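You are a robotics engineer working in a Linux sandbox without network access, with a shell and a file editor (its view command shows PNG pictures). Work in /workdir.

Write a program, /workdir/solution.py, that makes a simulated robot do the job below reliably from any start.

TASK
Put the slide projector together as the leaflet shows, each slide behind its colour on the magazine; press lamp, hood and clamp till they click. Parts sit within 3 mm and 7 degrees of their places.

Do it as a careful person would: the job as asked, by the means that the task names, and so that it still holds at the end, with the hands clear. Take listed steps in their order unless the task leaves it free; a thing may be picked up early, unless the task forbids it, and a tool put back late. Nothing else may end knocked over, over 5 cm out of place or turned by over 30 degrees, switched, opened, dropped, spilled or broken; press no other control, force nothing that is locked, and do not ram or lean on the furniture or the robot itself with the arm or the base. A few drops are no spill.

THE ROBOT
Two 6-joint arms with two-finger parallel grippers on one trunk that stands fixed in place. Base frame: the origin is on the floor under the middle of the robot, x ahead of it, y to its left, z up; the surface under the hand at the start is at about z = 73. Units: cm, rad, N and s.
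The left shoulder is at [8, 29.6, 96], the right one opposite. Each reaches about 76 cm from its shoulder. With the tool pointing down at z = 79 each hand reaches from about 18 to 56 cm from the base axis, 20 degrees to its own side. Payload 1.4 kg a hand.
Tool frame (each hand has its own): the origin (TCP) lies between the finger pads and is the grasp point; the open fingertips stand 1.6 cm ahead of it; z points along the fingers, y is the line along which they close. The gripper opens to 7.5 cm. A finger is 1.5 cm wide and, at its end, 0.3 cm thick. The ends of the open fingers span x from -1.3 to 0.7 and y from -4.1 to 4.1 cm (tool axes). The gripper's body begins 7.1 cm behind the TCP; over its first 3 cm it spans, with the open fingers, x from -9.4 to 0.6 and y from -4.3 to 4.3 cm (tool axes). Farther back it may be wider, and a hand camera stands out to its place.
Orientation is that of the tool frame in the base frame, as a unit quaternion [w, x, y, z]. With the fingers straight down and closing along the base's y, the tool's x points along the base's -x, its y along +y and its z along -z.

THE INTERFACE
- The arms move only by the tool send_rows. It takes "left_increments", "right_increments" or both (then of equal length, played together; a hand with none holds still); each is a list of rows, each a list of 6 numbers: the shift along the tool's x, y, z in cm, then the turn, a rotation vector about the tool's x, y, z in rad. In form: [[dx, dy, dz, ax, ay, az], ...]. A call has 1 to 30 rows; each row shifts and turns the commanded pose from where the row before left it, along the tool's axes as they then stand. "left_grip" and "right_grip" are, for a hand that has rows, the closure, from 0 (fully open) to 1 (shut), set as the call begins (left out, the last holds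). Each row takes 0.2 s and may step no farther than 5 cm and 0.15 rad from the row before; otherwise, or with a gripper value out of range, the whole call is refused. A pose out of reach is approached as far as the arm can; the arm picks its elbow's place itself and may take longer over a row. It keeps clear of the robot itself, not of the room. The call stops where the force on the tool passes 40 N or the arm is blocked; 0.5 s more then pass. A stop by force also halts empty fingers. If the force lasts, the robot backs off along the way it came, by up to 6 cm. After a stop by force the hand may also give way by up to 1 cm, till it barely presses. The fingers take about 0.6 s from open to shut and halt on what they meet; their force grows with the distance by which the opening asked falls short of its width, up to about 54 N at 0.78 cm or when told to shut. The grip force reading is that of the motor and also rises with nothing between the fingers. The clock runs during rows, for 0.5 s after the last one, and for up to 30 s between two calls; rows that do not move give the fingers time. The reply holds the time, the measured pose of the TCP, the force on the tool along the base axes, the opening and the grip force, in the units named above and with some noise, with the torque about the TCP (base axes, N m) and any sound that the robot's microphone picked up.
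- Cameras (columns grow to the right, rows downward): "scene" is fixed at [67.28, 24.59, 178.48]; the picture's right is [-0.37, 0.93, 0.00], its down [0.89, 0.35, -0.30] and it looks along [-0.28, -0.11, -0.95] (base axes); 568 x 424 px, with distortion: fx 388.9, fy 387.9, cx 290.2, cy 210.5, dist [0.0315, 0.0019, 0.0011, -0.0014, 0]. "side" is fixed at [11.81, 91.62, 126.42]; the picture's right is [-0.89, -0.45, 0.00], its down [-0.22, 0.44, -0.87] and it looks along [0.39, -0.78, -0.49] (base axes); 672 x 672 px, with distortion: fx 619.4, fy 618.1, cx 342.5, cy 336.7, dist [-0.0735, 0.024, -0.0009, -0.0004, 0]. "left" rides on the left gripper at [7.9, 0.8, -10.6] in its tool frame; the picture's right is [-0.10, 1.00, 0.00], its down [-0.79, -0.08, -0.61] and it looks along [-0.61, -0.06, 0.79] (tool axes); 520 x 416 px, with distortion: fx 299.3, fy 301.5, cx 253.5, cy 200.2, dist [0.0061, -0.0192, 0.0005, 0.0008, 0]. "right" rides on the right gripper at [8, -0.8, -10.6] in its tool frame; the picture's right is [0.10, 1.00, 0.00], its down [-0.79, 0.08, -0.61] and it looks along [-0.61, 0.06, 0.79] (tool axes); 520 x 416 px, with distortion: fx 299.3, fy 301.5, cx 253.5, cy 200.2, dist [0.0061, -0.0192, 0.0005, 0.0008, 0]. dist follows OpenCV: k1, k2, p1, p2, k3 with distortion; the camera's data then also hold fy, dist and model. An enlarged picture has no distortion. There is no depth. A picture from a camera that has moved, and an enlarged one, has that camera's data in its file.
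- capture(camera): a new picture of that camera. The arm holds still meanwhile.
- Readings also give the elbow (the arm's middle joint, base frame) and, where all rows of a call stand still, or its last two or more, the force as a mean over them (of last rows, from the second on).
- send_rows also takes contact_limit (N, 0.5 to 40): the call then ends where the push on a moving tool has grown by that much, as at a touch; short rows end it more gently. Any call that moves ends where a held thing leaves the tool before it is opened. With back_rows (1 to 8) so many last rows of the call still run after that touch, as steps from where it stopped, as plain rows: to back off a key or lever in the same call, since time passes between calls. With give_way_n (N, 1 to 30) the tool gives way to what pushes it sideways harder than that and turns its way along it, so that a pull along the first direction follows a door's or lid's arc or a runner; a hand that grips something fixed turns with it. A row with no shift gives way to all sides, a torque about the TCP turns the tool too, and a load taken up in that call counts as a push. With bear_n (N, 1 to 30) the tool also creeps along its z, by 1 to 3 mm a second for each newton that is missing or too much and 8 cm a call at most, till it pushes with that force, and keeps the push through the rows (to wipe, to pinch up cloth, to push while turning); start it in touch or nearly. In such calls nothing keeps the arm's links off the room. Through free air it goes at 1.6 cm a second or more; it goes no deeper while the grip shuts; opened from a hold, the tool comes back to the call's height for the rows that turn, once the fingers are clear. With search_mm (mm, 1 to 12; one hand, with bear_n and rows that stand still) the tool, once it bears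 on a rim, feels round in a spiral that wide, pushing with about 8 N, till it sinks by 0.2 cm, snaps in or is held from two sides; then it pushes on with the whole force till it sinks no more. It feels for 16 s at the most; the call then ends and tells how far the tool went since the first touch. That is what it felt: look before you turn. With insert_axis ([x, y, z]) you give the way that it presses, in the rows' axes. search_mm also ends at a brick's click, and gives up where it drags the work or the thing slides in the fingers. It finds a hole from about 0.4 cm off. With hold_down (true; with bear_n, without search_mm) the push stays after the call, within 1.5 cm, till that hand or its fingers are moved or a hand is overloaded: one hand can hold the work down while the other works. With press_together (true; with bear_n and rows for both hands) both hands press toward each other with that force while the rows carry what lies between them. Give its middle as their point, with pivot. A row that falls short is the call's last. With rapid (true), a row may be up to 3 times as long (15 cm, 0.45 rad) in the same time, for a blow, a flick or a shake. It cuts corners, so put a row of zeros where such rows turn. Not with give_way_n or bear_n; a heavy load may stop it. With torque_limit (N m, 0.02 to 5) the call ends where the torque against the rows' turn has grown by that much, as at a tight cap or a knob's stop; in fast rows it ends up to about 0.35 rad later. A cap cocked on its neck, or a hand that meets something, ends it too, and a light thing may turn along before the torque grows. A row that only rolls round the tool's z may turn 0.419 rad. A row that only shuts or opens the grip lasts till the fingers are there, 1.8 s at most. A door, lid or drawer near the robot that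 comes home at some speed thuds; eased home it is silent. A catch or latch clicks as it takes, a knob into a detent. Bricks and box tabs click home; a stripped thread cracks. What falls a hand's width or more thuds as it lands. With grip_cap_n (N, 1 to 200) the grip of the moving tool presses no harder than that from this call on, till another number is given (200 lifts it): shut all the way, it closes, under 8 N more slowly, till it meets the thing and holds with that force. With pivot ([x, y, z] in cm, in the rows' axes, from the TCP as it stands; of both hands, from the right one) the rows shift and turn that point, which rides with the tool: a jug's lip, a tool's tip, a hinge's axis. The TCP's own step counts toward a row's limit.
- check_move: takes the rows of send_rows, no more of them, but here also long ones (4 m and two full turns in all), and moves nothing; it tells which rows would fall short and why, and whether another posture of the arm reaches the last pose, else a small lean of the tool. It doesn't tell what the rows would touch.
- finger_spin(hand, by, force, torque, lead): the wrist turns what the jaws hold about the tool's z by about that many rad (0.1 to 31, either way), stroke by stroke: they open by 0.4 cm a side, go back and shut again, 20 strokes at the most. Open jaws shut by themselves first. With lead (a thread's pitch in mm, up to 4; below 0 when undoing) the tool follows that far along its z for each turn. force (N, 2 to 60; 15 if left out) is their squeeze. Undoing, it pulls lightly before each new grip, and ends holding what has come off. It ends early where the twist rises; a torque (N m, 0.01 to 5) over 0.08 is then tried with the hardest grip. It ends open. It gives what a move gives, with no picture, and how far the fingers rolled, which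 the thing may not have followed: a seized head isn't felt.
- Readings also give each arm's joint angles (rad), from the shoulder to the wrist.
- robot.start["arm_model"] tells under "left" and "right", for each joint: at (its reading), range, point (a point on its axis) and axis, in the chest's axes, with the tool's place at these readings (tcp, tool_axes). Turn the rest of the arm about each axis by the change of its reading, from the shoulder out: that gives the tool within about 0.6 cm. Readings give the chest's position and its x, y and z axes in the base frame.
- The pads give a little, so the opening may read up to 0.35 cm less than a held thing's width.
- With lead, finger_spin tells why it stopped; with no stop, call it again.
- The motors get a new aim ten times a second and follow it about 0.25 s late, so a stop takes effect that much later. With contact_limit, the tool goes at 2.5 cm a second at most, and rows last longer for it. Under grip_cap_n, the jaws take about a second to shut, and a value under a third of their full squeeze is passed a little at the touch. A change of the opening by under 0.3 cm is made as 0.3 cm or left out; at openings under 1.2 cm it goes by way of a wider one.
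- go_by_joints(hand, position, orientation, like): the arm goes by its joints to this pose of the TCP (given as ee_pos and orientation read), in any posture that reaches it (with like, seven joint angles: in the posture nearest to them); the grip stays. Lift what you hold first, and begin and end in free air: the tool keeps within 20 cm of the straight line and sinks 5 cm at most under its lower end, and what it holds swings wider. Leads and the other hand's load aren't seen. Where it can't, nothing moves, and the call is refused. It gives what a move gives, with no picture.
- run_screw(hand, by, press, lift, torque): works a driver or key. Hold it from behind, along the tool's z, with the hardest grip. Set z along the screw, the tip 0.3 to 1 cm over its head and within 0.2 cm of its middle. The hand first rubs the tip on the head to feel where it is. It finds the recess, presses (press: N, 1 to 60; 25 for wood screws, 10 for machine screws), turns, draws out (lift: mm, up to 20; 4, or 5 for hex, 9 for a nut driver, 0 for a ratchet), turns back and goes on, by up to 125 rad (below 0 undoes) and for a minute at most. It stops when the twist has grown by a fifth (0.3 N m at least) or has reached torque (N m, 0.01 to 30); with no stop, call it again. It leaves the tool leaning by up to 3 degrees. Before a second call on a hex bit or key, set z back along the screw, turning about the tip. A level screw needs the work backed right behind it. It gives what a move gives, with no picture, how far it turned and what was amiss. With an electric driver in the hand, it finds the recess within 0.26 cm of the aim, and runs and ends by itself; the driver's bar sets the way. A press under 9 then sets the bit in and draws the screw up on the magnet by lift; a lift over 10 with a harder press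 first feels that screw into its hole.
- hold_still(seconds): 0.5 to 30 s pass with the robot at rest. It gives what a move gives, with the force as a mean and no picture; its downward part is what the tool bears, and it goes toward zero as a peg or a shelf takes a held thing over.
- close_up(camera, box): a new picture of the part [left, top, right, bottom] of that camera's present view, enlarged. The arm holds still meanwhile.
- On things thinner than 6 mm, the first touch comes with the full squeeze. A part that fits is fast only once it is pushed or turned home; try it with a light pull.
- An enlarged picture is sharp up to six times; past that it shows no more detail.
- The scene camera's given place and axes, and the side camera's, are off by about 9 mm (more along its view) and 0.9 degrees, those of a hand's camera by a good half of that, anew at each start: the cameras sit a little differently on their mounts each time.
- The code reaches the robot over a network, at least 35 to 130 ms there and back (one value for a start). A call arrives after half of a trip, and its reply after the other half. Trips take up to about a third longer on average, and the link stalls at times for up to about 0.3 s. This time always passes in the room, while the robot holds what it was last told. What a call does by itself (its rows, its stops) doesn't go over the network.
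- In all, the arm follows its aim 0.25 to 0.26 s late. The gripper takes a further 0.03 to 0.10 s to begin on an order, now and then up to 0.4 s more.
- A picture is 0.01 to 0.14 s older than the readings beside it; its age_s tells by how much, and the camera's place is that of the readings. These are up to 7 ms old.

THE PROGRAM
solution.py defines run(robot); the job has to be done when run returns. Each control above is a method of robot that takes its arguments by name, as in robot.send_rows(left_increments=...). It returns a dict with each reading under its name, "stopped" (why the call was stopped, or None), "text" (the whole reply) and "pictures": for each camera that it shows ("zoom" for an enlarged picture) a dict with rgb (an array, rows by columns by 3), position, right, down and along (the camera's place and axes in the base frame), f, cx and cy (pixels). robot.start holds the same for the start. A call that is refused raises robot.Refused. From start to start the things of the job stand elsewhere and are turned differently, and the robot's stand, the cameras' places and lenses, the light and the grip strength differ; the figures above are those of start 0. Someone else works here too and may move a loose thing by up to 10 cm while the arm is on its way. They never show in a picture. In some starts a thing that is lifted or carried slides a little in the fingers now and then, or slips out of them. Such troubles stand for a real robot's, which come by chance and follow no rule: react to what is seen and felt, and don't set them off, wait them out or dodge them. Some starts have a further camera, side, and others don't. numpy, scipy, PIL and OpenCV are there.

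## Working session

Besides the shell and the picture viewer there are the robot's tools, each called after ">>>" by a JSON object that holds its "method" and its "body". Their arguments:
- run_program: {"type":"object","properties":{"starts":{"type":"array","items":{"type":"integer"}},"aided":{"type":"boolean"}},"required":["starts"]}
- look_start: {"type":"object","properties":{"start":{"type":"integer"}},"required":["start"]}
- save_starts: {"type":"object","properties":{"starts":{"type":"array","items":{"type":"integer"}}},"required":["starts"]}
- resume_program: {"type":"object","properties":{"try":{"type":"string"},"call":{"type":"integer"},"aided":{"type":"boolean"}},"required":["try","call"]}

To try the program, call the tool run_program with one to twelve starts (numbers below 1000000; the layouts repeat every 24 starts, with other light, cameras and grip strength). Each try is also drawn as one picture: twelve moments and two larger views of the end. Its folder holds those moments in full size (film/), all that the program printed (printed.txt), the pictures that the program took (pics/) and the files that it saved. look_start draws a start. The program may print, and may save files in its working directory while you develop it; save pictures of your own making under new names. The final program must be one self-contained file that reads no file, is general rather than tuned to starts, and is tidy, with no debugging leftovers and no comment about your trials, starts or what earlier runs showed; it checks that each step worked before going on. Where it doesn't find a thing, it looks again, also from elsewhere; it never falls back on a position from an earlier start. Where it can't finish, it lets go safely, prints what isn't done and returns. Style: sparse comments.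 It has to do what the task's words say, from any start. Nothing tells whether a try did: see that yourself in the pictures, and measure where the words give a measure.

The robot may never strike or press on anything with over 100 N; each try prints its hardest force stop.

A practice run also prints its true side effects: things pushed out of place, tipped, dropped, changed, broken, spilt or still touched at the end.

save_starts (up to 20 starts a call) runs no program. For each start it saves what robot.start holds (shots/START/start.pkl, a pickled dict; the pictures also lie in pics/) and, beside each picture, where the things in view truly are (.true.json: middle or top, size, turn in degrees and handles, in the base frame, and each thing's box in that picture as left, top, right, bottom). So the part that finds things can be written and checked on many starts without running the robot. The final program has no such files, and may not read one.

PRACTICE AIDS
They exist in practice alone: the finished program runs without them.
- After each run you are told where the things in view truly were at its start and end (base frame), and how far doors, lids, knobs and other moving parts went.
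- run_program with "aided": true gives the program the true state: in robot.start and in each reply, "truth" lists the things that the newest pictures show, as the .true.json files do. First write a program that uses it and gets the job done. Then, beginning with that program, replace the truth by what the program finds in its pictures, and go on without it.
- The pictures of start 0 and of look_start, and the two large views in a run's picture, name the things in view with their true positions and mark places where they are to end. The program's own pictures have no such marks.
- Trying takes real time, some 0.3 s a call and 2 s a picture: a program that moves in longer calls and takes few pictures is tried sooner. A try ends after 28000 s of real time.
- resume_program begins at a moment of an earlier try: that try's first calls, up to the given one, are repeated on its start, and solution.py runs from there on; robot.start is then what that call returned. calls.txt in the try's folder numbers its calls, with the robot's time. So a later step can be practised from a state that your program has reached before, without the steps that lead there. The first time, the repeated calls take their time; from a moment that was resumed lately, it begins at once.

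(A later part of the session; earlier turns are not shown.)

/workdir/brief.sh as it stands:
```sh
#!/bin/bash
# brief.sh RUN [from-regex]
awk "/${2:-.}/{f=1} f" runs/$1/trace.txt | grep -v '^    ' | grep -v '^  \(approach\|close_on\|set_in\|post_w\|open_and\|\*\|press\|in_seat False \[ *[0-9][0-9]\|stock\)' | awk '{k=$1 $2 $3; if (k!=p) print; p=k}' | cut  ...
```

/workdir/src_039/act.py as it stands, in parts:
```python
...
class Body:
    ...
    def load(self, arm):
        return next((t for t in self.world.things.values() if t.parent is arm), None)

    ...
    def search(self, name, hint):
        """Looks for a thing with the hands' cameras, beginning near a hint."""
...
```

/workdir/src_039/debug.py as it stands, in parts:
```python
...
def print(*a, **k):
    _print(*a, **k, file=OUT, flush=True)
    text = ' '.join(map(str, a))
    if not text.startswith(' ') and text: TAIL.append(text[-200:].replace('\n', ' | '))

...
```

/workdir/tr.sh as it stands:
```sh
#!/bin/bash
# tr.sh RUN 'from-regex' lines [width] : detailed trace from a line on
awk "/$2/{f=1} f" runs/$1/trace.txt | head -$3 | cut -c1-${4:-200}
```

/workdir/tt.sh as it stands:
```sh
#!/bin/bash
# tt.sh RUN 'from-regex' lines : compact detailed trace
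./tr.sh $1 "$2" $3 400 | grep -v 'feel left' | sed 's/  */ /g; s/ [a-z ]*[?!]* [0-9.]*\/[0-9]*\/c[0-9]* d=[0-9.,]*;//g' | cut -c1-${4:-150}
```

```bash
cd /workdir; cat > t34.py <<'E'
import pickle, glob, re, numpy as np, os
np.set_printoptions(precision=1, suppress=True)
def views(r):
    out=[]
    with open(r+'/views.pkl','rb') as f:
        while True:
            try: out.append(pickle.load(f))
            except EOFError: return out
for r in sorted(glob.glob('runs/0[23]*')):
    if not os.path.exists(r+'/trace.txt'): continue
    L=open(r+'/trace.txt').read().split('\n')
    ks=[i for i,l in enumerate(L) if l.startswith('shove hood')]
    if not ks: continue
    V=views(r)
    for i in ks:
        n=int(re.search(r'#(\d+)',L[i+1]).group(1))
        b=[v for v in V if v[0]<n and 'hood' in v[2]][-1][2]['hood']; a=[v for v in V if v[0]>n and 'hood' in v[2]]
        if not a: print(r,'lost',L[i]); continue
        a=a[min(1,len(a)-1)][2]['hood']
        def skew(T):
            c=T[:3,3]; base=np.array([6,30*np.sign(c[1])]); h=np.arctan2(*(c[:2]-base)[::-1]); y=np.arctan2(T[1,0],T[0,0])
            return f"r={np.linalg.norm(c[:2]-base):.0f} yaw={np.degrees(y):.0f} off={(np.degrees(y-h)+90)%180-90:.0f} tilt={np.degrees(np.arccos(min(T[2,2],1))):.0f}"
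        print(r[5:],L[i][11:].replace('  ',' '),'|',skew(b),'->',a[:2,3],skew(a))
E
python t34.py
```

```text
027_start49 F=0.0 [58.9 36.3 78.1] to [56.5 28.2 78.1] by -16 | r=53 yaw=-87 off=87 tilt=0 -> [57.6 28.5] r=52 yaw=-109 off=73 tilt=6
027_start53 F=0.0 [75.5 38. 78. ] to [76.5 31.8 78. ] by -42 | r=70 yaw=-128 off=45 tilt=6 -> [80.5 31.8] r=75 yaw=-152 off=26 tilt=3
027_start64 F=4.0 [65.5 31.6 78.1] to [57. 32. 78.1] by -15 | r=59 yaw=-97 off=81 tilt=9 -> [60.8 31.3] r=55 yaw=-123 off=56 tilt=0
027_start66 F=0.0 [69.6 47.4 78. ] to [74.7 43.7 78. ] by -42 | r=66 yaw=97 off=82 tilt=0 -> [76.  46.2] r=72 yaw=45 off=32 tilt=4
027_start71 F=0.0 [66. 38.6 78.1] to [70.9 34.5 78.1] by -42 | r=61 yaw=93 off=85 tilt=0 -> [73.3 37.3] r=68 yaw=49 off=43 tilt=5
028_start77 F=4.0 [75.3 40.6 78. ] to [71.4 48.9 78. ] by -11 | r=70 yaw=-127 off=45 tilt=6 -> [75.4 40.9] r=70 yaw=-129 off=42 tilt=5
028_start77 F=4.0 [75.8 40.9 77.9] to [72. 49.1 77.9] by -11 | r=70 yaw=-129 off=42 tilt=5 -> [75.9 41.1] r=71 yaw=-130 off=41 tilt=5
028_start88 F=4.0 [65.5 32.2 78. ] to [57.1 32.6 78. ] by -15 | r=59 yaw=-97 off=81 tilt=10 -> [65.2 31.5] r=59 yaw=-102 off=77 tilt=8
028_start88 F=4.0 [65.8 31.4 77.9] to [57.8 35.1 77.9] by -13 | r=59 yaw=-102 off=77 tilt=8 -> [65.3 30.8] r=59 yaw=-103 off=77 tilt=8
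028_start88 F=4.0 [65.9 30.7 77.9] to [58. 34.4 77.9] by -13 | r=59 yaw=-103 off=77 tilt=8 -> [65.9 30.1] r=60 yaw=-103 off=77 tilt=7
028_start88 F=4.0 [66.4 30.1 77.9] to [58.4 33.7 77.9] by -14 | r=60 yaw=-103 off=77 tilt=7 -> [67.3 29.5] r=61 yaw=-103 off=77 tilt=6
028_start90 F=4.0 [70.6 46.1 78.1] to [62.7 42.5 78.1] by 14 | r=67 yaw=103 off=89 tilt=0 -> [70.5 45.9] r=66 yaw=104 off=-90 tilt=0
028_start90 F=4.0 [70.5 45.9 78.1] to [62.6 42.4 78.1] by 14 | r=66 yaw=104 off=-90 tilt=0 -> [70.2 45.8] r=66 yaw=106 off=-88 tilt=0
028_start90 F=4.0 [70.2 45.8 78.1] to [62.2 42.3 78.1] by 14 | r=66 yaw=106 off=-88 tilt=0 -> [70.  45.7] r=66 yaw=108 off=-86 tilt=0
028_start90 F=4.0 [70. 45.7 78.1] to [62. 42.2 78.1] by 14 | r=66 yaw=108 off=-86 tilt=0 -> [69.8 45.6] r=66 yaw=109 off=-84 tilt=0
028_start93 F=0.0 [62.9 28.2 78.1] to [57.7 20.4 78.1] by -18 | r=57 yaw=-103 off=79 tilt=1 -> [59.7 19.1] r=55 yaw=-105 off=86 tilt=1
028_start94 F=4.0 [73.8 30.8 78.1] to [67.5 36.3 78.1] by -15 | r=68 yaw=41 off=41 tilt=0 -> [72.7 29.9] r=67 yaw=28 off=28 tilt=0
028_start94 F=4.0 [72.7 29.9 78. ] to [67.6 27.5 78. ] by 5 | r=67 yaw=28 off=28 tilt=0 -> [72.7 29.9] r=67 yaw=28 off=28 tilt=0
028_start94 F=4.0 [72.7 29.9 78. ] to [64.3 32.5 78. ] by 5 | r=67 yaw=28 off=28 tilt=0 -> [66.5 33.7] r=61 yaw=18 off=14 tilt=0
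028_start94 F=4.0 [66.5 33.7 78.1] to [58.5 33.9 78.1] by -3 | r=61 yaw=18 off=14 tilt=0 -> [59.  33.8] r=53 yaw=15 off=11 tilt=0
028_start94 F=0.0 [59. 33.8 78.1] to [58.4 31.3 78.1] by -17 | r=53 yaw=15 off=11 tilt=0 -> [59.4 31.3] r=53 yaw=-2 off=-3 tilt=0
028_start94 F=0.0 [59.4 31.3 78.1] to [58.5 33.1 78.1] by 13 | r=53 yaw=-2 off=-3 tilt=0 -> [59.3 33.1] r=53 yaw=11 off=8 tilt=0
028_start94 F=0.0 [59.3 33.1 78.1] to [58.6 34.2 78.1] by 8 | r=53 yaw=11 off=8 tilt=0 -> [59.1 34.2] r=53 yaw=19 off=14 tilt=0
028_start94 F=0.0 [59.1 34.2 78.1] to [58.4 31.1 78.1] by -21 | r=53 yaw=19 off=14 tilt=0 -> [59.7 31.1] r=54 yaw=-3 off=-4 tilt=0
028_start94 F=0.0 [59.8 31.1 78.1] to [58.6 33.3 78.1] by 17 | r=54 yaw=-3 off=-4 tilt=0 -> [59.7 33.5] r=54 yaw=14 off=10 tilt=0
028_start94 F=0.0 [59.7 33.5 78.1] to [58.4 35. 78.1] by 13 | r=54 yaw=14 off=10 tilt=0 -> [59.2 35.2] r=53 yaw=26 off=20 tilt=0
028_start94 F=0.0 [59.2 35.2 78.1] to [57.7 36.4 78.1] by 13 | r=53 yaw=26 off=20 tilt=0 -> [58.1 36.7] r=53 yaw=35 off=28 tilt=0
028_start95 F=4.0 [65.8 38.4 78.1] to [57.3 42.2 78.1] by -10 | r=60 yaw=93 off=85 tilt=0 -> [59.  41.8] r=54 yaw=71 off=58 tilt=0
030_start101 F=5.5 [75.9 38. 78. ] to [72.1 46.3 78. ] by -11 | r=70 yaw=-128 off=45 tilt=5 -> [76.  38.7] r=71 yaw=-132 off=41 tilt=5
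030_start101 F=5.5 [76.3 38.7 78. ] to [69.6 32.1 78. ] by 10 | r=71 yaw=-132 off=41 tilt=5 -> [75.8 38.5] r=70 yaw=-130 off=43 tilt=5
030_start114 F=5.5 [71.4 45.4 78.1] to [62.6 46.1 78.1] by -13 | r=67 yaw=102 off=88 tilt=0 -> [71.1 45.5] r=67 yaw=100 off=87 tilt=0
030_start114 F=5.5 [71.1 45.5 78.1] to [63.2 42.9 78.1] by -15 | r=67 yaw=100 off=87 tilt=0 -> [71.1 45.3] r=67 yaw=96 off=82 tilt=0
030_start114 F=5.5 [71.1 45.4 78.1] to [62.4 46. 78.1] by -14 | r=67 yaw=96 off=82 tilt=0 -> [71.  45.4] r=67 yaw=95 off=81 tilt=0
030_start114 F=5.5 [71. 45.4 78.1] to [62.9 41.7 78.1] by 13 | r=67 yaw=95 off=81 tilt=0 -> [70.8 45.3] r=67 yaw=96 off=82 tilt=0
030_start117 F=0.0 [62.2 28.1 78.2] to [57. 20.3 78.2] by -18 | r=56 yaw=-103 off=79 tilt=1 -> [59.1 18.5] r=54 yaw=-105 off=87 tilt=0
039_start121 F=0.0 [59.3 34.7 78.1] to [56.8 26.6 78.1] by -16 | r=53 yaw=-87 off=88 tilt=0 -> [57.7 27.1] r=52 yaw=-111 off=72 tilt=6
039_start136 F=0.0 [65.5 31.4 78. ] to [61.1 23.1 78. ] by -18 | r=59 yaw=-98 off=81 tilt=10 -> [64.9 21.9] r=59 yaw=-93 off=-85 tilt=6
039_start136 F=0.0 [65.4 21.8 77.8] to [62.6 30.7 77.8] by 18 | r=59 yaw=-93 off=-85 tilt=6 -> [65.9 31.2] r=60 yaw=-94 off=85 tilt=8
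039_start136 F=0.0 [66.5 31.2 77.8] to [62.7 22.6 77.8] by -18 | r=60 yaw=-94 off=85 tilt=8 -> [65.6 21.6] r=60 yaw=-95 off=-87 tilt=6
039_start138 F=0.0 [70.4 46.2 78.1] to [69.1 36.9 78.1] by -18 | r=66 yaw=102 off=88 tilt=0 -> [72.6 37.2] r=67 yaw=104 off=-82 tilt=6
039_start138 F=0.0 [73. 37.2 77.7] to [73.4 43.7 77.7] by -12 | r=67 yaw=104 off=-82 tilt=6 -> [73.4 43. ] r=69 yaw=87 off=76 tilt=7
039_start143 F=0.0 [66.1 38.1 78.1] to [64.7 32.6 78.1] by -11 | r=61 yaw=93 off=85 tilt=0 -> [65.4 32.9] r=59 yaw=86 off=83 tilt=0
```

```bash
cd /workdir; for r in 028_start88 028_start90 030_start101 030_start114 030_start117 039_start121 039_start125 039_start143; do echo "--- $r"; ./brief.sh $r '== hood' | awk '/== lens/{exit} {print}' | grep -v 'stroke\|^shove\|^found\|in_seat\|click' | cut -c1-100; done; ./tt.sh 039_start138 'cost=10.97' 40 120 | grep -v '@'
```

```text
--- 028_start88
 == hood (call 213, t=421.2)
  plan_pick L g=274 w=2.90 cost=7.64 skew=48 tilts 68>68  0.3s
the fingers did not close on the hood
  plan_pick L g=274 w=2.90 cost=7.62 skew=48 tilts 69>68  0.3s
  plan_pick L g=657 w=2.90 cost=8.64 skew=-36 tilts 52>52 via [47. 50. 73.] up [0. 0. 1.] 0.4s
  plan_pick L g=631 w=2.90 cost=6.84 skew=48 tilts 61>60  0.1s
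the fingers did not close on the hood
  plan_pick L g=631 w=2.90 cost=6.83 skew=48 tilts 61>60  0.1s
  plan_pick L g=562 w=2.90 cost=7.69 skew=48 tilts 53>53  0.1s
the fingers did not close on the hood
  plan_pick L g=631 w=2.90 cost=6.71 skew=48 tilts 60>60  0.1s
  plan_pick L g=490 w=2.90 cost=6.23 skew=36 tilts 60>60  0.1s
the fingers did not close on the hood
  plan_pick L g=11 w=2.90 cost=5.69 skew=48 tilts 45>45  0.1s
  plan_pick L g=13 w=2.90 cost=6.25 skew=48 tilts 37>38  0.1s
  plan_pick L g=280 w=2.90 cost=6.17 skew=48 tilts 39>38  0.1s
the fingers did not close on the hood
  plan_pick L g=491 w=2.90 cost=5.15 skew=36 tilts 53>53  0.1s
the fingers did not close on the hood
  plan_pick L g=204 w=2.90 cost=5.20 skew=36 tilts 60>60  0.1s
  plan_pick L g=87 w=2.90 cost=4.38 skew=12 tilts 60>60  0.1s
  plan_place L g=0 w=2.97 cost=0.82 skew=0 tilts 0>60  0.0s
--- 028_start90
 == hood (call 214, t=439.3)
  plan_pick L g=232 w=2.90 cost=10.11 skew=36 tilts 68>68 via [41.01 60.   73.  ] up [0. 0. 1.] 0.3s
  plan_place L g=0 w=3.04 cost=5.64 skew=0 tilts 0>67 via [43. 64. 73.] up [0. 0. 1.] 0.3s
  plan_pick L g=27 w=2.90 cost=1.01 skew=0 tilts 16>15  0.0s
  plan_place L g=0 w=2.97 cost=0.75 skew=0 tilts 0>17  0.0s
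--- 030_start101
 == hood (call 278, t=553.6)
  plan_pick L g=658 w=2.90 cost=12.40 skew=-24 tilts 57>60 via [49. 56. 73.] up [0. 0. 1.] 0.6s
  plan_place L g=0 w=2.98 cost=9.15 skew=0 tilts 0>62 via [49. 56. 73.] up [0. 0. 1.] 0.3s
  plan_pick L g=138 w=2.90 cost=3.92 skew=0 tilts 7>8 via [49. 56. 73.] up [0. 0. 1.] 0.3s
  plan_place L g=0 w=2.98 cost=3.84 skew=0 tilts 0>7 via [49. 56. 73.] up [0. 0. 1.] 0.3s
  plan_pick L g=55 w=2.90 cost=0.63 skew=0 tilts 23>22  0.0s
  plan_place L g=0 w=2.98 cost=0.38 skew=0 tilts 0>23  0.0s
--- 030_start114
 == hood (call 210, t=432.8)
  plan_pick L g=204 w=2.90 cost=7.28 skew=-48 tilts 60>60  0.1s
the fingers did not close on the hood
  plan_pick L g=204 w=2.90 cost=7.26 skew=-48 tilts 60>60  0.1s
  plan_pick L g=561 w=2.90 cost=7.94 skew=-48 tilts 60>60  0.1s
  plan_place L g=0 w=2.95 cost=4.59 skew=0 tilts 0>60 via [60.99 48.   73.8 ] up [0. 0. 1.] 0.3s
  plan_pick L g=17 w=2.90 cost=0.89 skew=0 tilts 23>23  0.0s
  plan_place L g=0 w=2.98 cost=0.38 skew=0 tilts 0>23  0.0s
--- 030_start117
 == hood (call 221, t=449.7)
  plan_pick R g=231 w=2.90 cost=2.92 skew=0 tilts 59>60  0.0s
  plan_place R g=0 w=2.97 cost=0.75 skew=0 tilts 0>60  0.0s
  plan_pick L g=57 w=2.90 cost=0.28 skew=0 tilts 16>15  0.0s
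  plan_place L g=0 w=2.97 cost=0.05 skew=0 tilts 0>15  0.0s
--- 039_start121
 == hood (call 295, t=601.1)
  plan_pick L g=105 w=2.90 cost=0.52 skew=0 tilts 20>15  0.0s
  plan_place L g=0 w=2.95 cost=0.07 skew=0 tilts 0>17  0.0s
--- 039_start125
 == hood (call 224, t=458.4)
  plan_pick L g=658 w=2.90 cost=12.66 skew=-24 tilts 57>60 via [49. 56. 73.] up [0. 0. 1.] 1.5s
  plan_place L g=0 w=2.95 cost=9.39 skew=0 tilts 0>61 via [49. 56. 73.] up [0. 0. 1.] 0.3s
  plan_pick L g=217 w=2.90 cost=3.87 skew=0 tilts 1>0 via [49. 56. 73.] up [0. 0. 1.] 0.3s
  plan_pick L g=105 w=2.90 cost=4.53 skew=0 tilts 15>15 via [49. 56. 73.] up [0. 0. 1.] 0.3s
  plan_place L g=0 w=2.96 cost=4.52 skew=0 tilts 0>15 via [49. 56. 73.] up [0. 0. 1.] 0.3s
  plan_pick L g=213 w=2.90 cost=1.20 skew=0 tilts 15>15  0.0s
  plan_place L g=0 w=2.98 cost=0.29 skew=0 tilts 0>16  0.0s
--- 039_start143
 == hood (call 191, t=366.7)
  plan_pick L g=657 w=2.90 cost=5.37 skew=36 tilts 53>52  1.2s
  plan_place L g=0 w=2.98 cost=0.65 skew=0 tilts 0>53  0.0s
 plan_pick L g=274 w=2.90 cost=10.97 skew=-36 tilts 67>68 via [58.99 50. 73.8 ] up [0. 0. 1.] 1.0s
 approach (call 285)
 plan_pick L g=274 w=2.90 cost=10.97 skew=-36 tilts 67>68 via [58.99 50. 73.8 ] up [0. 0. 1.] 1.0s
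 #286 t=607.8 l n=23 [70.18, 36.48, 88.75] F[-2.2, 0.5, 0.9] op=7.5/0.1 
 #287 t=610.8 l n=12 [51.29, 37.6, 98.88] F[-0.7, 0.2, -1.0] op=7.5/0.1 
 plan_pick L g=274 w=2.90 cost=10.46 skew=-36 tilts 67>68 via [58.99 50. 73.8 ] up [0. 0. 1.] 1.0s
 close_on (call 288)
 #289 t=615.0 l n=12 [70.22, 36.77, 89.0] F[-0.4, 0.3, 0.1] op=7.5/0.0 
 #290 t=619.2 l n=18 [70.67, 37.54, 83.63] F[2.9, 0.6, -1.0] op=7.5/0.0 
 #292 t=624.0 l n=20 [71.48, 38.86, 81.68] F[0.0, 1.2, -0.6] op=7.5/0.1 
 #293 t=627.3 l n=2 [71.54, 38.79, 81.88] F[3.2, -0.5, -0.8] op=0.0/28.1 
 #294 t=628.9 l n=2 [71.4, 38.86, 81.47] F[0.2, 0.0, -0.7] op=7.48/0.0 
the fingers did not close on the hood
 #295 t=629.7 l n=1 [71.43, 38.9, 81.5] F[-1.1, -0.6, 0.0] op=7.48/0.0 
 #296 t=632.3 l n=10 [70.07, 36.49, 88.16] F[2.5, -0.2, 0.1] op=7.48/0.2 
 #297 t=637.5 l n=23 [14.64, 58.9, 101.24] F[0.5, 0.7, 0.7] op=7.48/0.0 
 *slide tra 0.73/496/c0 d=0.00,0.0
 *optics tr 0.71/485/c0 d=0.01,0.0
 *projector 0.52/900/c0 d=0.00,0.0
found missing []
 in_seat False [ 34.31 -2.53 179.34] [-29.83 27.76 0.49]
 plan_pick L g=274 w=2.90 cost=10.91 skew=-36 tilts 67>68 via [58.99 50. 73.8 ] up [0. 0. 1.] 0.9s
 approach (call 304)
 plan_pick L g=274 w=2.90 cost=12.41 skew=-36 tilts 67>68 via [58.99 50. 73.8 ] up [0. 0. 1.] 1.0s
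 #305 t=646.4 l n=23 [70.1, 36.41, 88.94] F[-2.1, 0.0, 0.2] op=7.48/0.1 
 #306 t=649.0 l n=10 [59.86, 35.08, 86.9] F[0.5, -0.9, 0.4] op=7.48/0.0 
 plan_pick L g=274 w=2.90 cost=11.40 skew=-36 tilts 66>68 via [58.99 50. 73.8 ] up [0. 0. 1.] 1.0s
 close_on (call 307)
 #308 t=652.6 l n=9 [69.64, 38.68, 89.02] F[-1.6, 0.0, 0.2] op=7.48/0.0 
 #309 t=656.7 l n=18 [70.55, 39.4, 84.2] F[-1.2, 0.3, -0.3] op=7.48/0.0 
 #311 t=661.7 l n=21 [71.31, 40.65, 81.87] F[-0.3, 0.0, 0.2] op=7.48/0.0 
 #312 t=665.1 l n=14 [71.25, 40.69, 81.68] F[-1.2, -0.2, -0.3] op=7.48/0.0 
 #313 t=668.5 l n=2 [71.26, 40.58, 81.46] F[1.0, 0.4, -0.7] op=0.0/12.8 
 #314 t=669.8 l n=2 [71.26, 40.61, 81.45] F[-0.2, -1.4, -0.1] op=7.5/0.1 
the fingers did not close on the hood
```

```bash
cd /workdir; for s in 121 136 138; do echo "--- $s"; ./brief.sh 039_start$s '== condenser 1' | awk '/== filter/{exit} {print}' | cut -c1-150; done; cat src/find.py
```

```text
--- 121
 == condenser 1 (call 116, t=230.2)
  plan_pick L g=489 w=5.00 cost=0.16 skew=0 tilts 0>0  0.5s
  plan_place L g=0 w=4.93 cost=0.02 skew=0 tilts 0>0  0.3s
  in_seat True [ 0.01 -0.03  0.92] [-5.01  4.01  6.27]
 == condenser 2 (call 140, t=272.6)
  plan_pick L g=569 w=5.00 cost=1.20 skew=0 tilts 14>60  0.3s
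the condenser 2 is not where it was
found condenser 2[47.4 18.8 77. ] missing []
  in_seat False [ 9.56 -2.32 86.42] [-10.12   4.86   3.98]
  plan_pick L g=3129 w=5.00 cost=6.02 skew=0 tilts 5>0 via [49.   46.   74.55] up [-1.  0.  0.] 3.5s
  plan_pick L g=1049 w=5.00 cost=3.65 skew=12 tilts 22>60  0.7s
the left arm was held up
found condenser 2[47.1 19.1 77. ] missing []
  in_seat False [ 9.73 -2.27 86.32] [-10.31   4.52   4.02]
  plan_pick L g=2658 w=5.00 cost=5.83 skew=0 tilts 34>53 via [49.  46.  76.3] up [ 0. -1. -0.] 3.8s
the condenser 2 is not where it was
found condenser 2[48.4 53.5 73.9] missing []
  plan_pick L g=3984 w=5.00 cost=2.86 skew=0 tilts 32>60  0.3s
  plan_place L g=0 w=4.93 cost=1.13 skew=0 tilts 0>63  0.3s
the condenser 2 has slid in the fingers
  plan_place L g=0 w=4.93 cost=5.16 skew=0 tilts 0>5 via [49.   46.   74.55] up [-1.  0.  0.] 3.2s
  plan_pick L g=2542 w=5.00 cost=1.91 skew=0 tilts 38>52  0.3s
  plan_pick L g=3982 w=5.00 cost=1.81 skew=0 tilts 39>52  0.3s
  plan_place L g=0 w=4.93 cost=0.77 skew=0 tilts 0>52  0.3s
  in_seat True [ 0.01 -0.03  0.89] [-0.61  4.    6.27]
--- 136
 == condenser 1 (call 143, t=304.8)
  plan_pick L g=487 w=5.00 cost=0.31 skew=0 tilts 8>8  0.3s
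  plan_place L g=0 w=4.94 cost=0.16 skew=0 tilts 0>7  0.1s
  in_seat True [ 0.03 -0.    0.64] [-5.01  3.97  6.3 ]
 == condenser 2 (call 169, t=353.9)
  plan_pick L g=3984 w=5.00 cost=2.55 skew=0 tilts 29>60  0.2s
the condenser 2 is not where it was
found condenser 2[40.  50.8 75.2] missing []
  plan_pick L g=575 w=5.00 cost=0.58 skew=0 tilts 9>38  0.2s
the condenser 2 is not where it was
found condenser 2[40.1 50.5 73.9] missing []
  plan_pick L g=3617 w=5.00 cost=2.42 skew=0 tilts 29>60  0.2s
  plan_place L g=0 w=4.94 cost=0.93 skew=0 tilts 0>61  0.2s
the condenser 2 has slid in the fingers
  plan_place L g=0 w=4.94 cost=5.18 skew=0 tilts 0>11 via [49.   34.   74.55] up [-1.  0.  0.] 3.5s
  plan_pick L g=3982 w=5.00 cost=1.89 skew=0 tilts 37>53  0.2s
  plan_pick L g=3619 w=5.00 cost=2.24 skew=0 tilts 38>53  0.2s
  plan_place L g=0 w=4.94 cost=0.66 skew=0 tilts 0>53  0.2s
  in_seat True [ 0.02 -0.02  0.32] [-0.59  4.01  6.28]
--- 138
 == condenser 1 (call 152, t=312.6)
  plan_pick L g=149 w=0.78 cost=0.50 skew=0 tilts 30>30  0.4s
  plan_place L g=0 w=0.73 cost=0.23 skew=0 tilts 0>31  0.2s
  in_seat True [ 0.02 -0.04  1.18] [-5.    4.02  6.26]
 == condenser 2 (call 180, t=367.9)
  plan_pick L g=849 w=5.00 cost=5.54 skew=0 tilts 39>0 via [45.   62.   73.75] up [-1.  0.  0.] 2.8s
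the condenser 2 is not where it was
found condenser 2[55.4 58.4 73.6] missing []
  plan_pick L g=1317 w=5.00 cost=5.12 skew=0 tilts 43>45 via [45.  62.  75.5] up [ 0.  0. -1.] 2.7s
  plan_pick L g=2544 w=5.00 cost=2.37 skew=0 tilts 29>60  0.3s
  plan_place L g=0 w=4.97 cost=0.88 skew=0 tilts 0>56  0.2s
  in_seat True [ 0.03 -0.02  0.95] [-0.61  3.98  6.28]


def shades(rgb):
    """Lightness and two hue coordinates of colours."""
    x = np.log(np.asarray(rgb, np.float32) + 10)
    return np.stack([x.mean(-1), x[..., 0] - x[..., 1], x[..., 2] - x[..., 1]], -1)


SHADES = shades(list(COLOURS.values()))
VIVID = ('brass', 'scarlet', 'filter', 'red', 'orange', 'yellow', 'green', 'blue', 'purple')
PALE = ('china', 'cream', 'bulb', 'paper', 'white')
SHADOW_TINT, DARK_TINT = np.float32([(0.1, -0.15), (0.05, -0.04)])
HUE_WIDTHS = {'dark': 0.1, 'wood': 0.05, 'steel': 0.05, 'bulb': 0.05, 'white': 0.05, 'paper': 0.05}


def likeness(seen, name):
    """How well colours (as shades) agree with a paint, from 0 to 1, allowing for shadow."""
    shade = SHADES[PAINTS[name]]
    d, hue = seen - shade, shade[1:]
    off = d[..., 1:] - (DARK_TINT if name == 'dark' else np.clip(-d[..., :1], 0, 0.6) * SHADOW_TINT * (name not in ('table', 'wood')))
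    off += np.clip(-(off @ hue) / (hue @ hue), -0.1, 0.3 if name in VIVID else 0.2)[..., None] * hue
    width = 0.07 if name in VIVID else HUE_WIDTHS.get(name, 0.03)
    light = np.where(d[..., 0] > 0, d[..., 0] / (0.25 if name == 'dark' else 0.45), d[..., 0] / (0.45 if name in PALE else 0.7))
    return np.exp(-0.5 * ((off[..., 0] ** 2 + off[..., 1] ** 2) / width ** 2 + (light * light) ** 2))


def headings(ways, step=12):
    """Each way of resting (axis and angle of its tilt, and the turn that repeats it) at every heading."""
    return [rot(EZ, np.radians(a)) @ rot(axis, np.radians(tilt)) for axis, tilt, period in ways for a in np.arange(0, period, step)]


PLATE_RESTS = headings([(EY, 0, 180), (EY, 90, 90), (EY, 45, 360)])
RESTS = {
    'projector': headings([(EY, 0, 360)]), 'board': headings([(EY, 0, 180)]),
    'leaflet': [rot(EZ, a) for a in np.radians(np.arange(-24, 25, 6))],
    'hood': headings([(EY, 0, 360), (EX, 90, 360), (EX, -90, 360)]), 'magazine': headings([(EY, 0, 360), (EX, 90, 360), (EX, -90, 360)]),
    'lens': headings([(EY, 0, 360), (EY, 25, 360), (EY, -25, 360), (EY, 90, 1), (EY, -90, 1)]),
    'clamp': headings([(EY, 90, 360), (EY, 0, 180), (EY, 180, 180), (EX, 90, 360)]), 'lamp': headings([(EY, 90, 360), (EY, 0, 1)]),
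    'mirror': headings([(EY, 0, 360), (EY, 90, 90), (EY, -90, 90)]),
    'condenser': PLATE_RESTS, 'filter': PLATE_RESTS, **{c: headings([(EY, 0, 180), (EY, 90, 180), (EY, 45, 360)]) for c in LABELS}}


class Survey:
    """Finds things in a view by their colours, with the table's green as the measure of the light."""

    def __init__(self, view):
        self.view = view
        seen = shades(cv2.GaussianBlur(view.rgb.astype(np.float32), (0, 0), 0.7))
        few, table = seen[::5, ::5].reshape(-1, 3), SHADES[PAINTS['table']]
        green = few[(few[:, 1] < 0.5 * table[1]) & (few[:, 2] - few[:, 1] < 0.3)]
        self.seen = seen + table - (np.median(green, 0) if len(green) > 200 else table)
        self.green, self.wood, self.evidences = likeness(self.seen, 'table'), likeness(self.seen, 'wood'), {}
        self.taken = np.zeros(seen.shape[:2], np.uint8)
        bare = cv2.morphologyEx(np.uint8(self.green > 0.4), cv2.MORPH_OPEN, np.ones((5, 5)))
        count, labels, stats, _ = cv2.connectedComponentsWithStats(bare)
        large = 1 + np.flatnonzero(stats[1:, cv2.CC_STAT_AREA] > 0.02 * stats[1:, cv2.CC_STAT_AREA].max(initial=0))
        self.outline = cv2.convexHull(cv2.findNonZero(np.uint8(np.isin(labels, large))))[:, 0] if count > 1 else np.zeros((1, 2), np.int32)
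        self.table = cv2.fillConvexPoly(np.zeros_like(self.taken), self.outline, 1)

    def evidence(self, paint):
        """For each pixel, from -1 to 1: how much it speaks for this paint against the bare table or a tray."""
        if paint not in self.evidences:
            name = list(COLOURS)[paint]
            match, ground, other = likeness(self.seen, name), np.maximum(self.green, self.wood), 0.3
            if name in ('wood', 'beige', 'paper'):
                ground, other = np.maximum(self.green, self.wood - match), 0.3 * (name == 'beige')
            found = match * (1 - ground) - (1 - match) * (other + (1 - other) * ground) * (0.5 if name == 'steel' else 1)
            self.evidences[paint] = np.float16(found if name in VIVID else np.where(self.table, found, np.float32(0 if name == 'paper' else -0.4)))
        return self.evidences[paint]

    def take(self, model, T, but=-1):
        """Sets aside what a known thing covers, but for one of its solids."""
        uv, lo, hi = self.pixels(model, T, 2)
        _, which, solid, _, _ = self.view.cast(uv + 0.5, [(model, T)])
        covered = np.uint8((which == 0) & (solid != but)).reshape((hi - lo) // 2 + 1).T
        part = self.taken[lo[1]:hi[1] + 1, lo[0]:hi[0] + 1]
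        part |= cv2.dilate(np.kron(covered, np.ones((2, 2), np.uint8)), np.ones((3, 3)))[:len(part), :part.shape[1]]

    def pixels(self, model, T, step=0):
        """A grid of pixels over the box round a model, and that box's corners."""
        uv = self.view.project(apply(T, model.points))
        lo, hi = np.clip([uv.min(0) - step, uv.max(0) + step], 0, self.view.size - 1).astype(int)
        step = step or 1 + int(np.sqrt((hi - lo).prod()) / 70)
        return np.mgrid[lo[0]:hi[0] + 1:step, lo[1]:hi[1] + 1:step].reshape(2, -1).T, lo, hi

    def agreement(self, model, T, others=()):
        """Mean evidence over what the view shows of a model."""
        uv = self.pixels(model, T)[0]
        _, which, _, paint, _ = self.view.cast(uv, [(model, T), *others])
        own = (which == 0) & (paint > PAINTS['glass'])
        total = sum(self.evidence(k)[uv[own & (paint == k), 1], uv[own & (paint == k), 0]].sum(dtype=float) for k in np.unique(paint[own]))
        return total / max(own.sum(), 10)

    def sites(self, model, radius, count, allowed):
        """Places where the model's paints gather, on a picture shrunk to some pixels per radius."""
        k = min(1.0, 10 / radius)
        shrink = lambda image: cv2.resize(np.float32(image), None, fx=k, fy=k, interpolation=cv2.INTER_AREA)
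        free, heat = 1 - shrink(self.taken), 0
        for paint, share in model.shares.items():
            near = cv2.GaussianBlur(shrink(np.maximum(self.evidence(paint), 0)) * free, (0, 0), 0.45 * radius * k)
            heat = heat + np.sqrt(share * np.maximum(near, 0))
        rows, columns = np.nonzero((heat == cv2.dilate(heat, np.ones((7, 7)))) & (heat > 0.08))
        uv = (np.column_stack([columns, rows])[np.argsort(-heat[rows, columns])] + 0.5) / k
        return [p for p in uv if allowed(self.view.on_level(p, TOP))][:count]

    def placings(self, kind, level, allowed, count):
        """Rough poses from matching the painted outline of each way of resting around the likely sites."""
        view, model = self.view, MODELS[kind]
        radius = model.radius * view.f / np.linalg.norm(view.on_level(view.size / 2, TOP) - view.eye)
        k = min(1.0, 24 / radius)
        maps = {paint: cv2.resize(np.float32(np.where(self.taken, -0.1, self.evidence(paint))), None, fx=k, fy=k, interpolation=cv2.INTER_AREA)
                for paint in model.shares}
        tries = []
        for n, site in enumerate(self.sites(model, radius, count, allowed)):
            base = level(view.on_level(site, TOP + 1))
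            half = int(1.1 * k * model.radius * view.f / view.depth(view.on_level(site, base + model.radius / 2))) + 1
            reach, middle = int(0.8 * half), np.rint((site + 0.5) * k - 0.5)
            grid = (np.stack(np.meshgrid(*[np.arange(-half, half + 1)] * 2), -1) + middle + 0.5) / k - 0.5
            corner = np.float32(np.column_stack([np.eye(2), half + reach - middle]))
            crops = {paint: cv2.warpAffine(image, corner, (2 * (half + reach) + 1,) * 2, flags=cv2.INTER_NEAREST) for paint, image in maps.items()}
            for R in RESTS[kind]:
                height = base - ((model.points - model.centre) @ R[2]).min()
                place = lambda uv: frame(R, view.on_level(uv, height) - R @ model.centre)
                paints = view.cast(grid.reshape(-1, 2), [(model, place(grid[half, half]))])[3].reshape(grid.shape[:2])
                score = sum(cv2.matchTemplate(crops[paint], np.float32(paints == paint), cv2.TM_CCORR) for paint in crops)
                _, top, _, at = cv2.minMaxLoc(score)
                tries.append((top, n, place(grid[half, half] + (np.array(at) - reach) / k)))
        chosen, marks = [], model.points[::3]
        for top, n, T in sorted(tries, key=lambda t: -t[0]):
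            like = any(np.abs(apply(T, marks) - apply(other, marks)).max() < 0.45 * model.radius for _, other in chosen)
            if top > 0 and not like and sum(m == n for m, _ in chosen) < 3:
                chosen.append((n, T))
        return [T for _, T in chosen[:3 * count]]

    def check(self, kind, T, cov, scene):
        result = fit(self.view, MODELS[kind], T, cov, scene, spacing=2.5)
        result.colour = self.agreement(MODELS[kind], result.pose, scene)
        result.merit = (result.merit + 0.5 * result.colour) * result.count / (result.count + 20)
        return result

    def find(self, kind, scene, level=lambda P: TOP, allowed=lambda P: True, count=3):
        """Fits at the likely places of a thing, the best first."""
        model, found = MODELS[kind], [Fit(np.eye(4))]
        for T in self.placings(kind, level, allowed, count):
            lever, (height, tilt) = carry(apply(T, model.centre), T[:3, 3]), (0.3, 5) if model.radius < 10 else (1.0, 0.7)
            found.append(self.check(kind, T, lever @ spread([0.2 + 0.04 * model.radius] * 2 + [height], [tilt, tilt, 7]) @ lever.T, scene))
        return sorted(found, key=lambda f: -f.merit)
```

```bash
cd /workdir; sed -n '/^class World/,$p' src/world.py
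```

```text
class World:
    """What is known about the arms, the cameras and the things on the table."""

    def __init__(self, start):
        self.filter, self.things, self.last_seen = Filter(), {}, {}
        self.arms = [Arm(side, start) for side in ('left', 'right')]
        for arm in self.arms:
            self.unlearn(arm)
        self.overhead = Place(pose_of(start['pictures']['scene']))
        A = both(self.overhead.pose)
        self.filter.reset(self.overhead, A @ spread([0.4, 0.4, 1.3], 0.6) @ A.T)
        self.outline, self.looks, self.missed, self.refuted = np.zeros((0, 3)), 0, [], []

    def __getitem__(self, name):
        return self.things[name]

    def unlearn(self, arm):
        arm.nudge(-arm.error)
        arm.camera.local, arm.camera.surprises = arm.mount, 0.0
        self.filter.reset(arm, np.diag(arm.DOUBT))
        self.filter.reset(arm.camera, spread(0.45, 0.4))

    def scene(self, without=(), hands=False):
        out = [(t.model, t.pose) for t in self.things.values() if t not in without] + [(BEAM, np.eye(4))]
        return out + [(finger_model(round(arm.opening, 2)), arm.pose) for arm in self.arms if hands]

    def riders(self, place):
        return [r for t in self.things.values() if t.parent is place for r in (t, *self.riders(t))]

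    def follow(self, arm, read):
        """Takes a new reading; the play in the joints is drawn anew as they turn."""
        before = arm.q
        arm.set(read)
        keep = np.ones(len(arm.DOUBT))
        keep[18:] = np.exp(-(np.abs(arm.q - before) + 0.3 * np.abs(arm.q - before).max()) / 0.3)
        self.filter.loosen(arm, np.diag(arm.DOUBT * (1 - keep ** 2)), keep)
        arm.nudge(arm.error * (keep - 1))

    def level(self, P):
        """The height of what lies under points: the table, a tray or the projector's deck."""
        height = np.zeros(np.shape(P)[:-1])
        for name, half, top in (('optics tray', (10.7, 15), BOARD), ('slide tray', (10.7, 15), BOARD), ('projector', (13.5, 8.8), DECK)):
            if name in self.things:
                height = np.maximum(height, top * (np.abs(apply(inv(self[name].pose), P)[..., :2]) < half).all(-1))
        return TOP + height

    def seen_from(self, camera, place):
        point = place.pose[:3, 3]
        return place.terms(point) + [(owner, -J) for owner, J in camera.terms(point)]

    def absorb(self, view, camera, place, result, noise=BLUR):
        """Takes a fit into the filter; it must have been made with the camera's present pose."""
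        seen, cov = inv(camera.pose) @ result.pose, self.filter.cov
        for _ in range(1 + 2 * (np.abs(difference(result.pose, place.pose)).max() > 0.5)):
            self.filter.cov = cov.copy()
            vector = result.info @ difference(camera.pose @ seen, place.pose) + result.pull
            self.filter.update(self.seen_from(camera, place), result.info, vector, noise)
        view.pose = camera.pose

    def measure(self, view, camera, thing, extra=0, start=None):
        """Fits a thing near where it is believed to be."""
        cov, riders = 2.5 * self.filter.doubt(self.seen_from(camera, thing)) + spread(0.08, 0.4) + extra, self.riders(thing)
        return fit(view, thing.model, thing.pose, cov, self.scene([thing, *riders], True), [(t.model, inv(thing.pose) @ t.pose) for t in riders], start)

    def upset(self, thing):
        """How a thing may have moved unseen: slid in the fingers, been pushed along the table, or knocked."""
        if isinstance(thing.parent, Arm):
            point, cov = np.array([0, 0, 0.7]), spread([0.5, 0.03, 0.5], [1.5, 10, 1.5])
        else:
            point = apply(thing.local, thing.model.centre)
            cov = spread([3.5, 3.5, 0.01], [0.05, 0.05, 10]) if thing.model.radius > 10 else spread([0.8, 0.8, 0.4], 12)
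        lever = carry(point, thing.local[:3, 3])
        return lever @ cov @ lever.T

    def confirm(self, view, camera, thing, suspect=False):
        """Measures a thing, also farther off where it fits badly or is suspect, and learns from a good fit."""
        result = self.measure(view, camera, thing)
        if result.count > 40 and not result.good:
            result = max(result, self.measure(view, camera, thing, start=result.pose), key=lambda f: f.merit)
        among_likes, wide = thing.kind in PLATES and isinstance(thing.parent, Thing) and not result.false, self.upset(thing)
        if thing.model.radius > 10 and result.count > 300:
            camera.surprises = 0.8 * camera.surprises + (not result.good or result.cost > 10)
        jumped = result.good and result.cost > 10 and thing.parent is None
        if (suspect and not among_likes) or (result.count > 150 and not result.good and thing.parent is None):
            A = both(thing.parent.pose) if thing.parent else np.eye(6) * (1 if suspect or thing.model.radius < 10 else 0.25)
            other = self.measure(view, camera, thing, A @ wide @ A.T)
            least = result.support + (0.1 if result.good else 0.05 if result.fair else -0.02)
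            if isinstance(thing.parent, Thing):
                least = max(result.support + 0.12, 0.55 - 0.12 * result.false) if other.count > 100 and self.oddness(thing.name, other.pose) < 1 else 1
            if other.good and other.support > least:
                result, jumped = other, True
        if jumped:
            self.filter.loosen(thing, wide)
        if result.good or (result.fair and suspect):
            ray = 0.015 * (thing.centre - view.eye) / thing.model.radius
            self.absorb(view, camera, thing, result, BLUR + np.pad(np.outer(ray, ray), (0, 3)) + spread(0, 1.5 / thing.model.radius))
            thing.seen = self.looks
        elif result.count > 150 and result.support < 0.22 and thing.model.radius > 5:
            self.missed.append(thing)
        return result

    def observe(self, view, camera, focus=None):
        """Learns from all that a view shows, the large things first; returns the fit of the thing in focus."""
        self.looks, self.missed = self.looks + 1, []
        loose = [t for t in self.things.values() if t is not focus and t.name != 'leaflet' and (t.parent is None or t.model.radius > 5)]
        near = [t for t in loose if view.depth(t.centre) > 3 and view.holds(view.project(t.centre), -t.model.radius * view.f / view.depth(t.centre))]
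        counts = {t: len(Edges(view, t.model, t.pose, self.scene([t], True), 8).index) for t in near}
        for thing in sorted(near, key=lambda t: -counts[t] * t.model.radius ** 0.5):
            if counts[thing] >= 20:
                self.confirm(view, camera, thing)
        return self.confirm(view, camera, focus, True) if focus else None

    def put(self, name, pose, cov, parent=None):
        thing = self.things.setdefault(name, Thing(name, pose))
        thing.parent, thing.local = parent, inv(parent.pose) @ pose if parent else pose
        A = both(inv(parent.pose)) if parent else np.eye(6)
        self.filter.reset(thing, A @ cov @ A.T)
        return thing

    def forget(self, thing):
        self.last_seen[thing.name] = self.things.pop(thing.name).centre

    def hand_over(self, thing, parent, cov):
        """Lets a thing ride on another parent, or on none, from where it now is."""
        pose = thing.pose
        terms = thing.terms(pose[:3, 3]) + [(o, -J) for o, J in (parent.terms(pose[:3, 3]) if parent else [])]
        A = both(inv(parent.pose)) if parent else np.eye(6)
        own = sum(J for o, J in terms if o is thing)
        cov = cov + self.filter.doubt([(thing, own)])
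        self.filter.tie(thing, [(o, A @ J) for o, J in terms if o is not thing], A @ cov @ A.T)
        thing.parent, thing.local = parent, inv(parent.pose) @ pose if parent else pose

    def adopt(self, view, camera, name, result):
        """Starts a thing anew from a fit; large things lie flat on the table."""
        T, model = result.pose, MODELS[name.rstrip(' 12')]
        if model.radius > 10:
            flat = frame(rot(EZ, np.arctan2(T[1, 0], T[0, 0])), T[:3, 3] + (T[:3, 3] - view.eye) * (TOP - T[2, 3]) / (T[2, 3] - view.eye[2]))
            thing = self.put(name, flat, FLAT + spread([5, 5, 0], [0, 0, 10]))
        else:
            lever = carry(apply(T, model.centre), T[:3, 3])
            thing = self.put(name, T, lever @ spread([3, 3, 0.35], [5, 5, 15]) @ lever.T)
        self.absorb(view, camera, thing, result, BLUR if model.radius > 10 and name != 'leaflet' else 9 * BLUR + spread(0.3, 1) * (name == 'leaflet'))
        return thing

    def oddness(self, name, T):
        """How much speaks against a pose: another thing is there, it was not there before, or it is on the dark projector."""
        model = MODELS[name.rstrip(' 12')]
        centre, core = apply(T, model.centre), apply(T, 0.3 * model.centre + 0.7 * model.skin(0.8))
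        others = [t for t in self.things.values() if t.name != name and model.radius < 10]
        shared = max([(t.model.distance(apply(inv(t.pose), core + 0.6 * EZ * (t.model.radius > 10))) < 0.12).mean() for t in others], default=0)
        refuted = sum(n == name and np.linalg.norm(P - centre) < 1.5 for n, P in self.refuted)
        return (shared > 0.35) + 0.15 * (refuted + (name != 'projector' and self.on_deck(centre)))

    def on_deck(self, P):
        return self.level(P) > TOP + BOARD

    def discover(self, survey, camera, name, least=0.3):
        """Looks for a thing all over a view, and starts it anew where it is found."""
        kind, thing = name.rstrip(' 12'), self.things.get(name)
        scene = self.scene([thing, *self.riders(thing)] if thing else [], True)
        if MODELS[kind].radius > 10:
            found = survey.find(kind, scene, allowed=in_range, count=2)
        else:
            over_deck = lambda P: self.on_deck(P + (survey.view.eye - P) * (DECK + 1) / (survey.view.eye[2] - TOP))
            found = survey.find(kind, scene, self.level, lambda P: in_range(P) and not over_deck(P), 4)
            found += survey.find(kind, scene, lambda P: TOP + DECK, over_deck, 2)
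        merit, result = max(((f.merit - self.oddness(name, f.pose), f) for f in found), key=lambda pair: pair[0])
        if merit > least:
            thing = self.adopt(survey.view, camera, name, result)
            survey.take(thing.model, thing.pose)
        return merit > least

    def find_trays(self, survey):
        """Finds the two trays and what stands in their holders."""
        view = survey.view
        first = survey.find('board', self.scene(), allowed=in_range)[0].pose
        second = survey.find('board', self.scene(), allowed=lambda P: in_range(P) and np.linalg.norm(P - first[:3, 3]) > 25)[0].pose
        ways = [[T, T @ turn(EZ, np.pi)] for T in (first, second)]
        holder = lambda T, x: T @ shift(x, HOLDER_Y, BOARD + 2.5)
        colours = lambda T: np.array([[survey.agreement(MODELS[c], holder(T, x)) for c in LABELS] for x, _ in SLIDE_HOLDERS])
        k, slides = max(((k, T) for k in (0, 1) for T in ways[k]), key=lambda way: colours(way[1]).max(1).sum())
        optics = max(ways[1 - k], key=lambda T: sum(survey.check(name, holder(T, x), spread(0.2, 2), self.scene()).merit
                                                    for name, x in (('mirror', -7.5), ('filter', 7.5))))
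        for name, T in (('slide tray', inv(view.pose) @ slides), ('optics tray', inv(view.pose) @ optics)):
            result = survey.check(name, view.pose @ T, spread([0.3, 0.3, 0.7], 1), self.scene())
            if result.merit > 0.3:
                self.adopt(view, self.overhead, name, result)
        held, around = [], self.scene()
        if 'optics tray' in self.things:
            held += [(name, holder(self['optics tray'].pose, x), 'optics tray', 0.15) for name, x in (('mirror', -7.5), ('filter', 7.5))]
        if 'slide tray' in self.things:
            T = self['slide tray'].pose
            held += [(LABELS[c], holder(T, SLIDE_HOLDERS[h][0]), 'slide tray', 0.15) for h, c in zip(*linear_sum_assignment(-colours(T)))]
            held.append(('lens', T @ shift(LENS_REST[0] + LENS_OFFSET, LENS_REST[1], 3.31), 'slide tray', 0.5))
        for name, T, tray, least in held:
            if survey.check(name, T, spread(0.08, 1), around + [(MODELS[n], P) for n, P, _, _ in held if n != name]).merit > least:
                survey.take(self.put(name, T, spread([0.06, 0.06, 0.03], [1.5, 1.5, 1]), self[tray]).model, T)

    def take_stock(self, survey, fitted=()):
        """Checks what is known against a view from overhead, and looks for all that is missing or has moved."""
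        view, merits = survey.view, {}
        self.looks += 1
        for thing in sorted(self.things.values(), key=lambda t: -t.model.radius):
            if thing.model.radius > 10:
                merits[thing.name] = float(thing.name == 'leaflet' or self.confirm(view, self.overhead, thing, True).good)
            elif thing.name not in fitted and not any(arm.hides(view.eye, thing) for arm in self.arms):
                merits[thing.name] = survey.check(thing.kind, thing.pose, spread(0.15, 2), self.scene([thing], True)).merit + 0.2 * bool(thing.parent)
            if 'tray' not in thing.name and merits.get(thing.name, 1) > 0.35:
                survey.take(thing.model, thing.pose, 0 if thing.name == 'projector' else -1)
        if not merits.get('projector'):
            self.discover(survey, self.overhead, 'projector')
        if not any('tray' in name for name in self.things):
            self.find_trays(survey)
        for name in ('leaflet', 'hood', 'magazine', 'lens', 'clamp', 'lamp', 'condenser 1', 'condenser 2', 'mirror', 'filter', *LABELS):
            if name not in self.things or merits.get(name, 1) <= 0.35:
                self.discover(survey, self.overhead, name, 0.45 if name in self.things else 0.3)
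        if not len(self.outline):
            self.outline = view.on_level(survey.outline, TOP)
```

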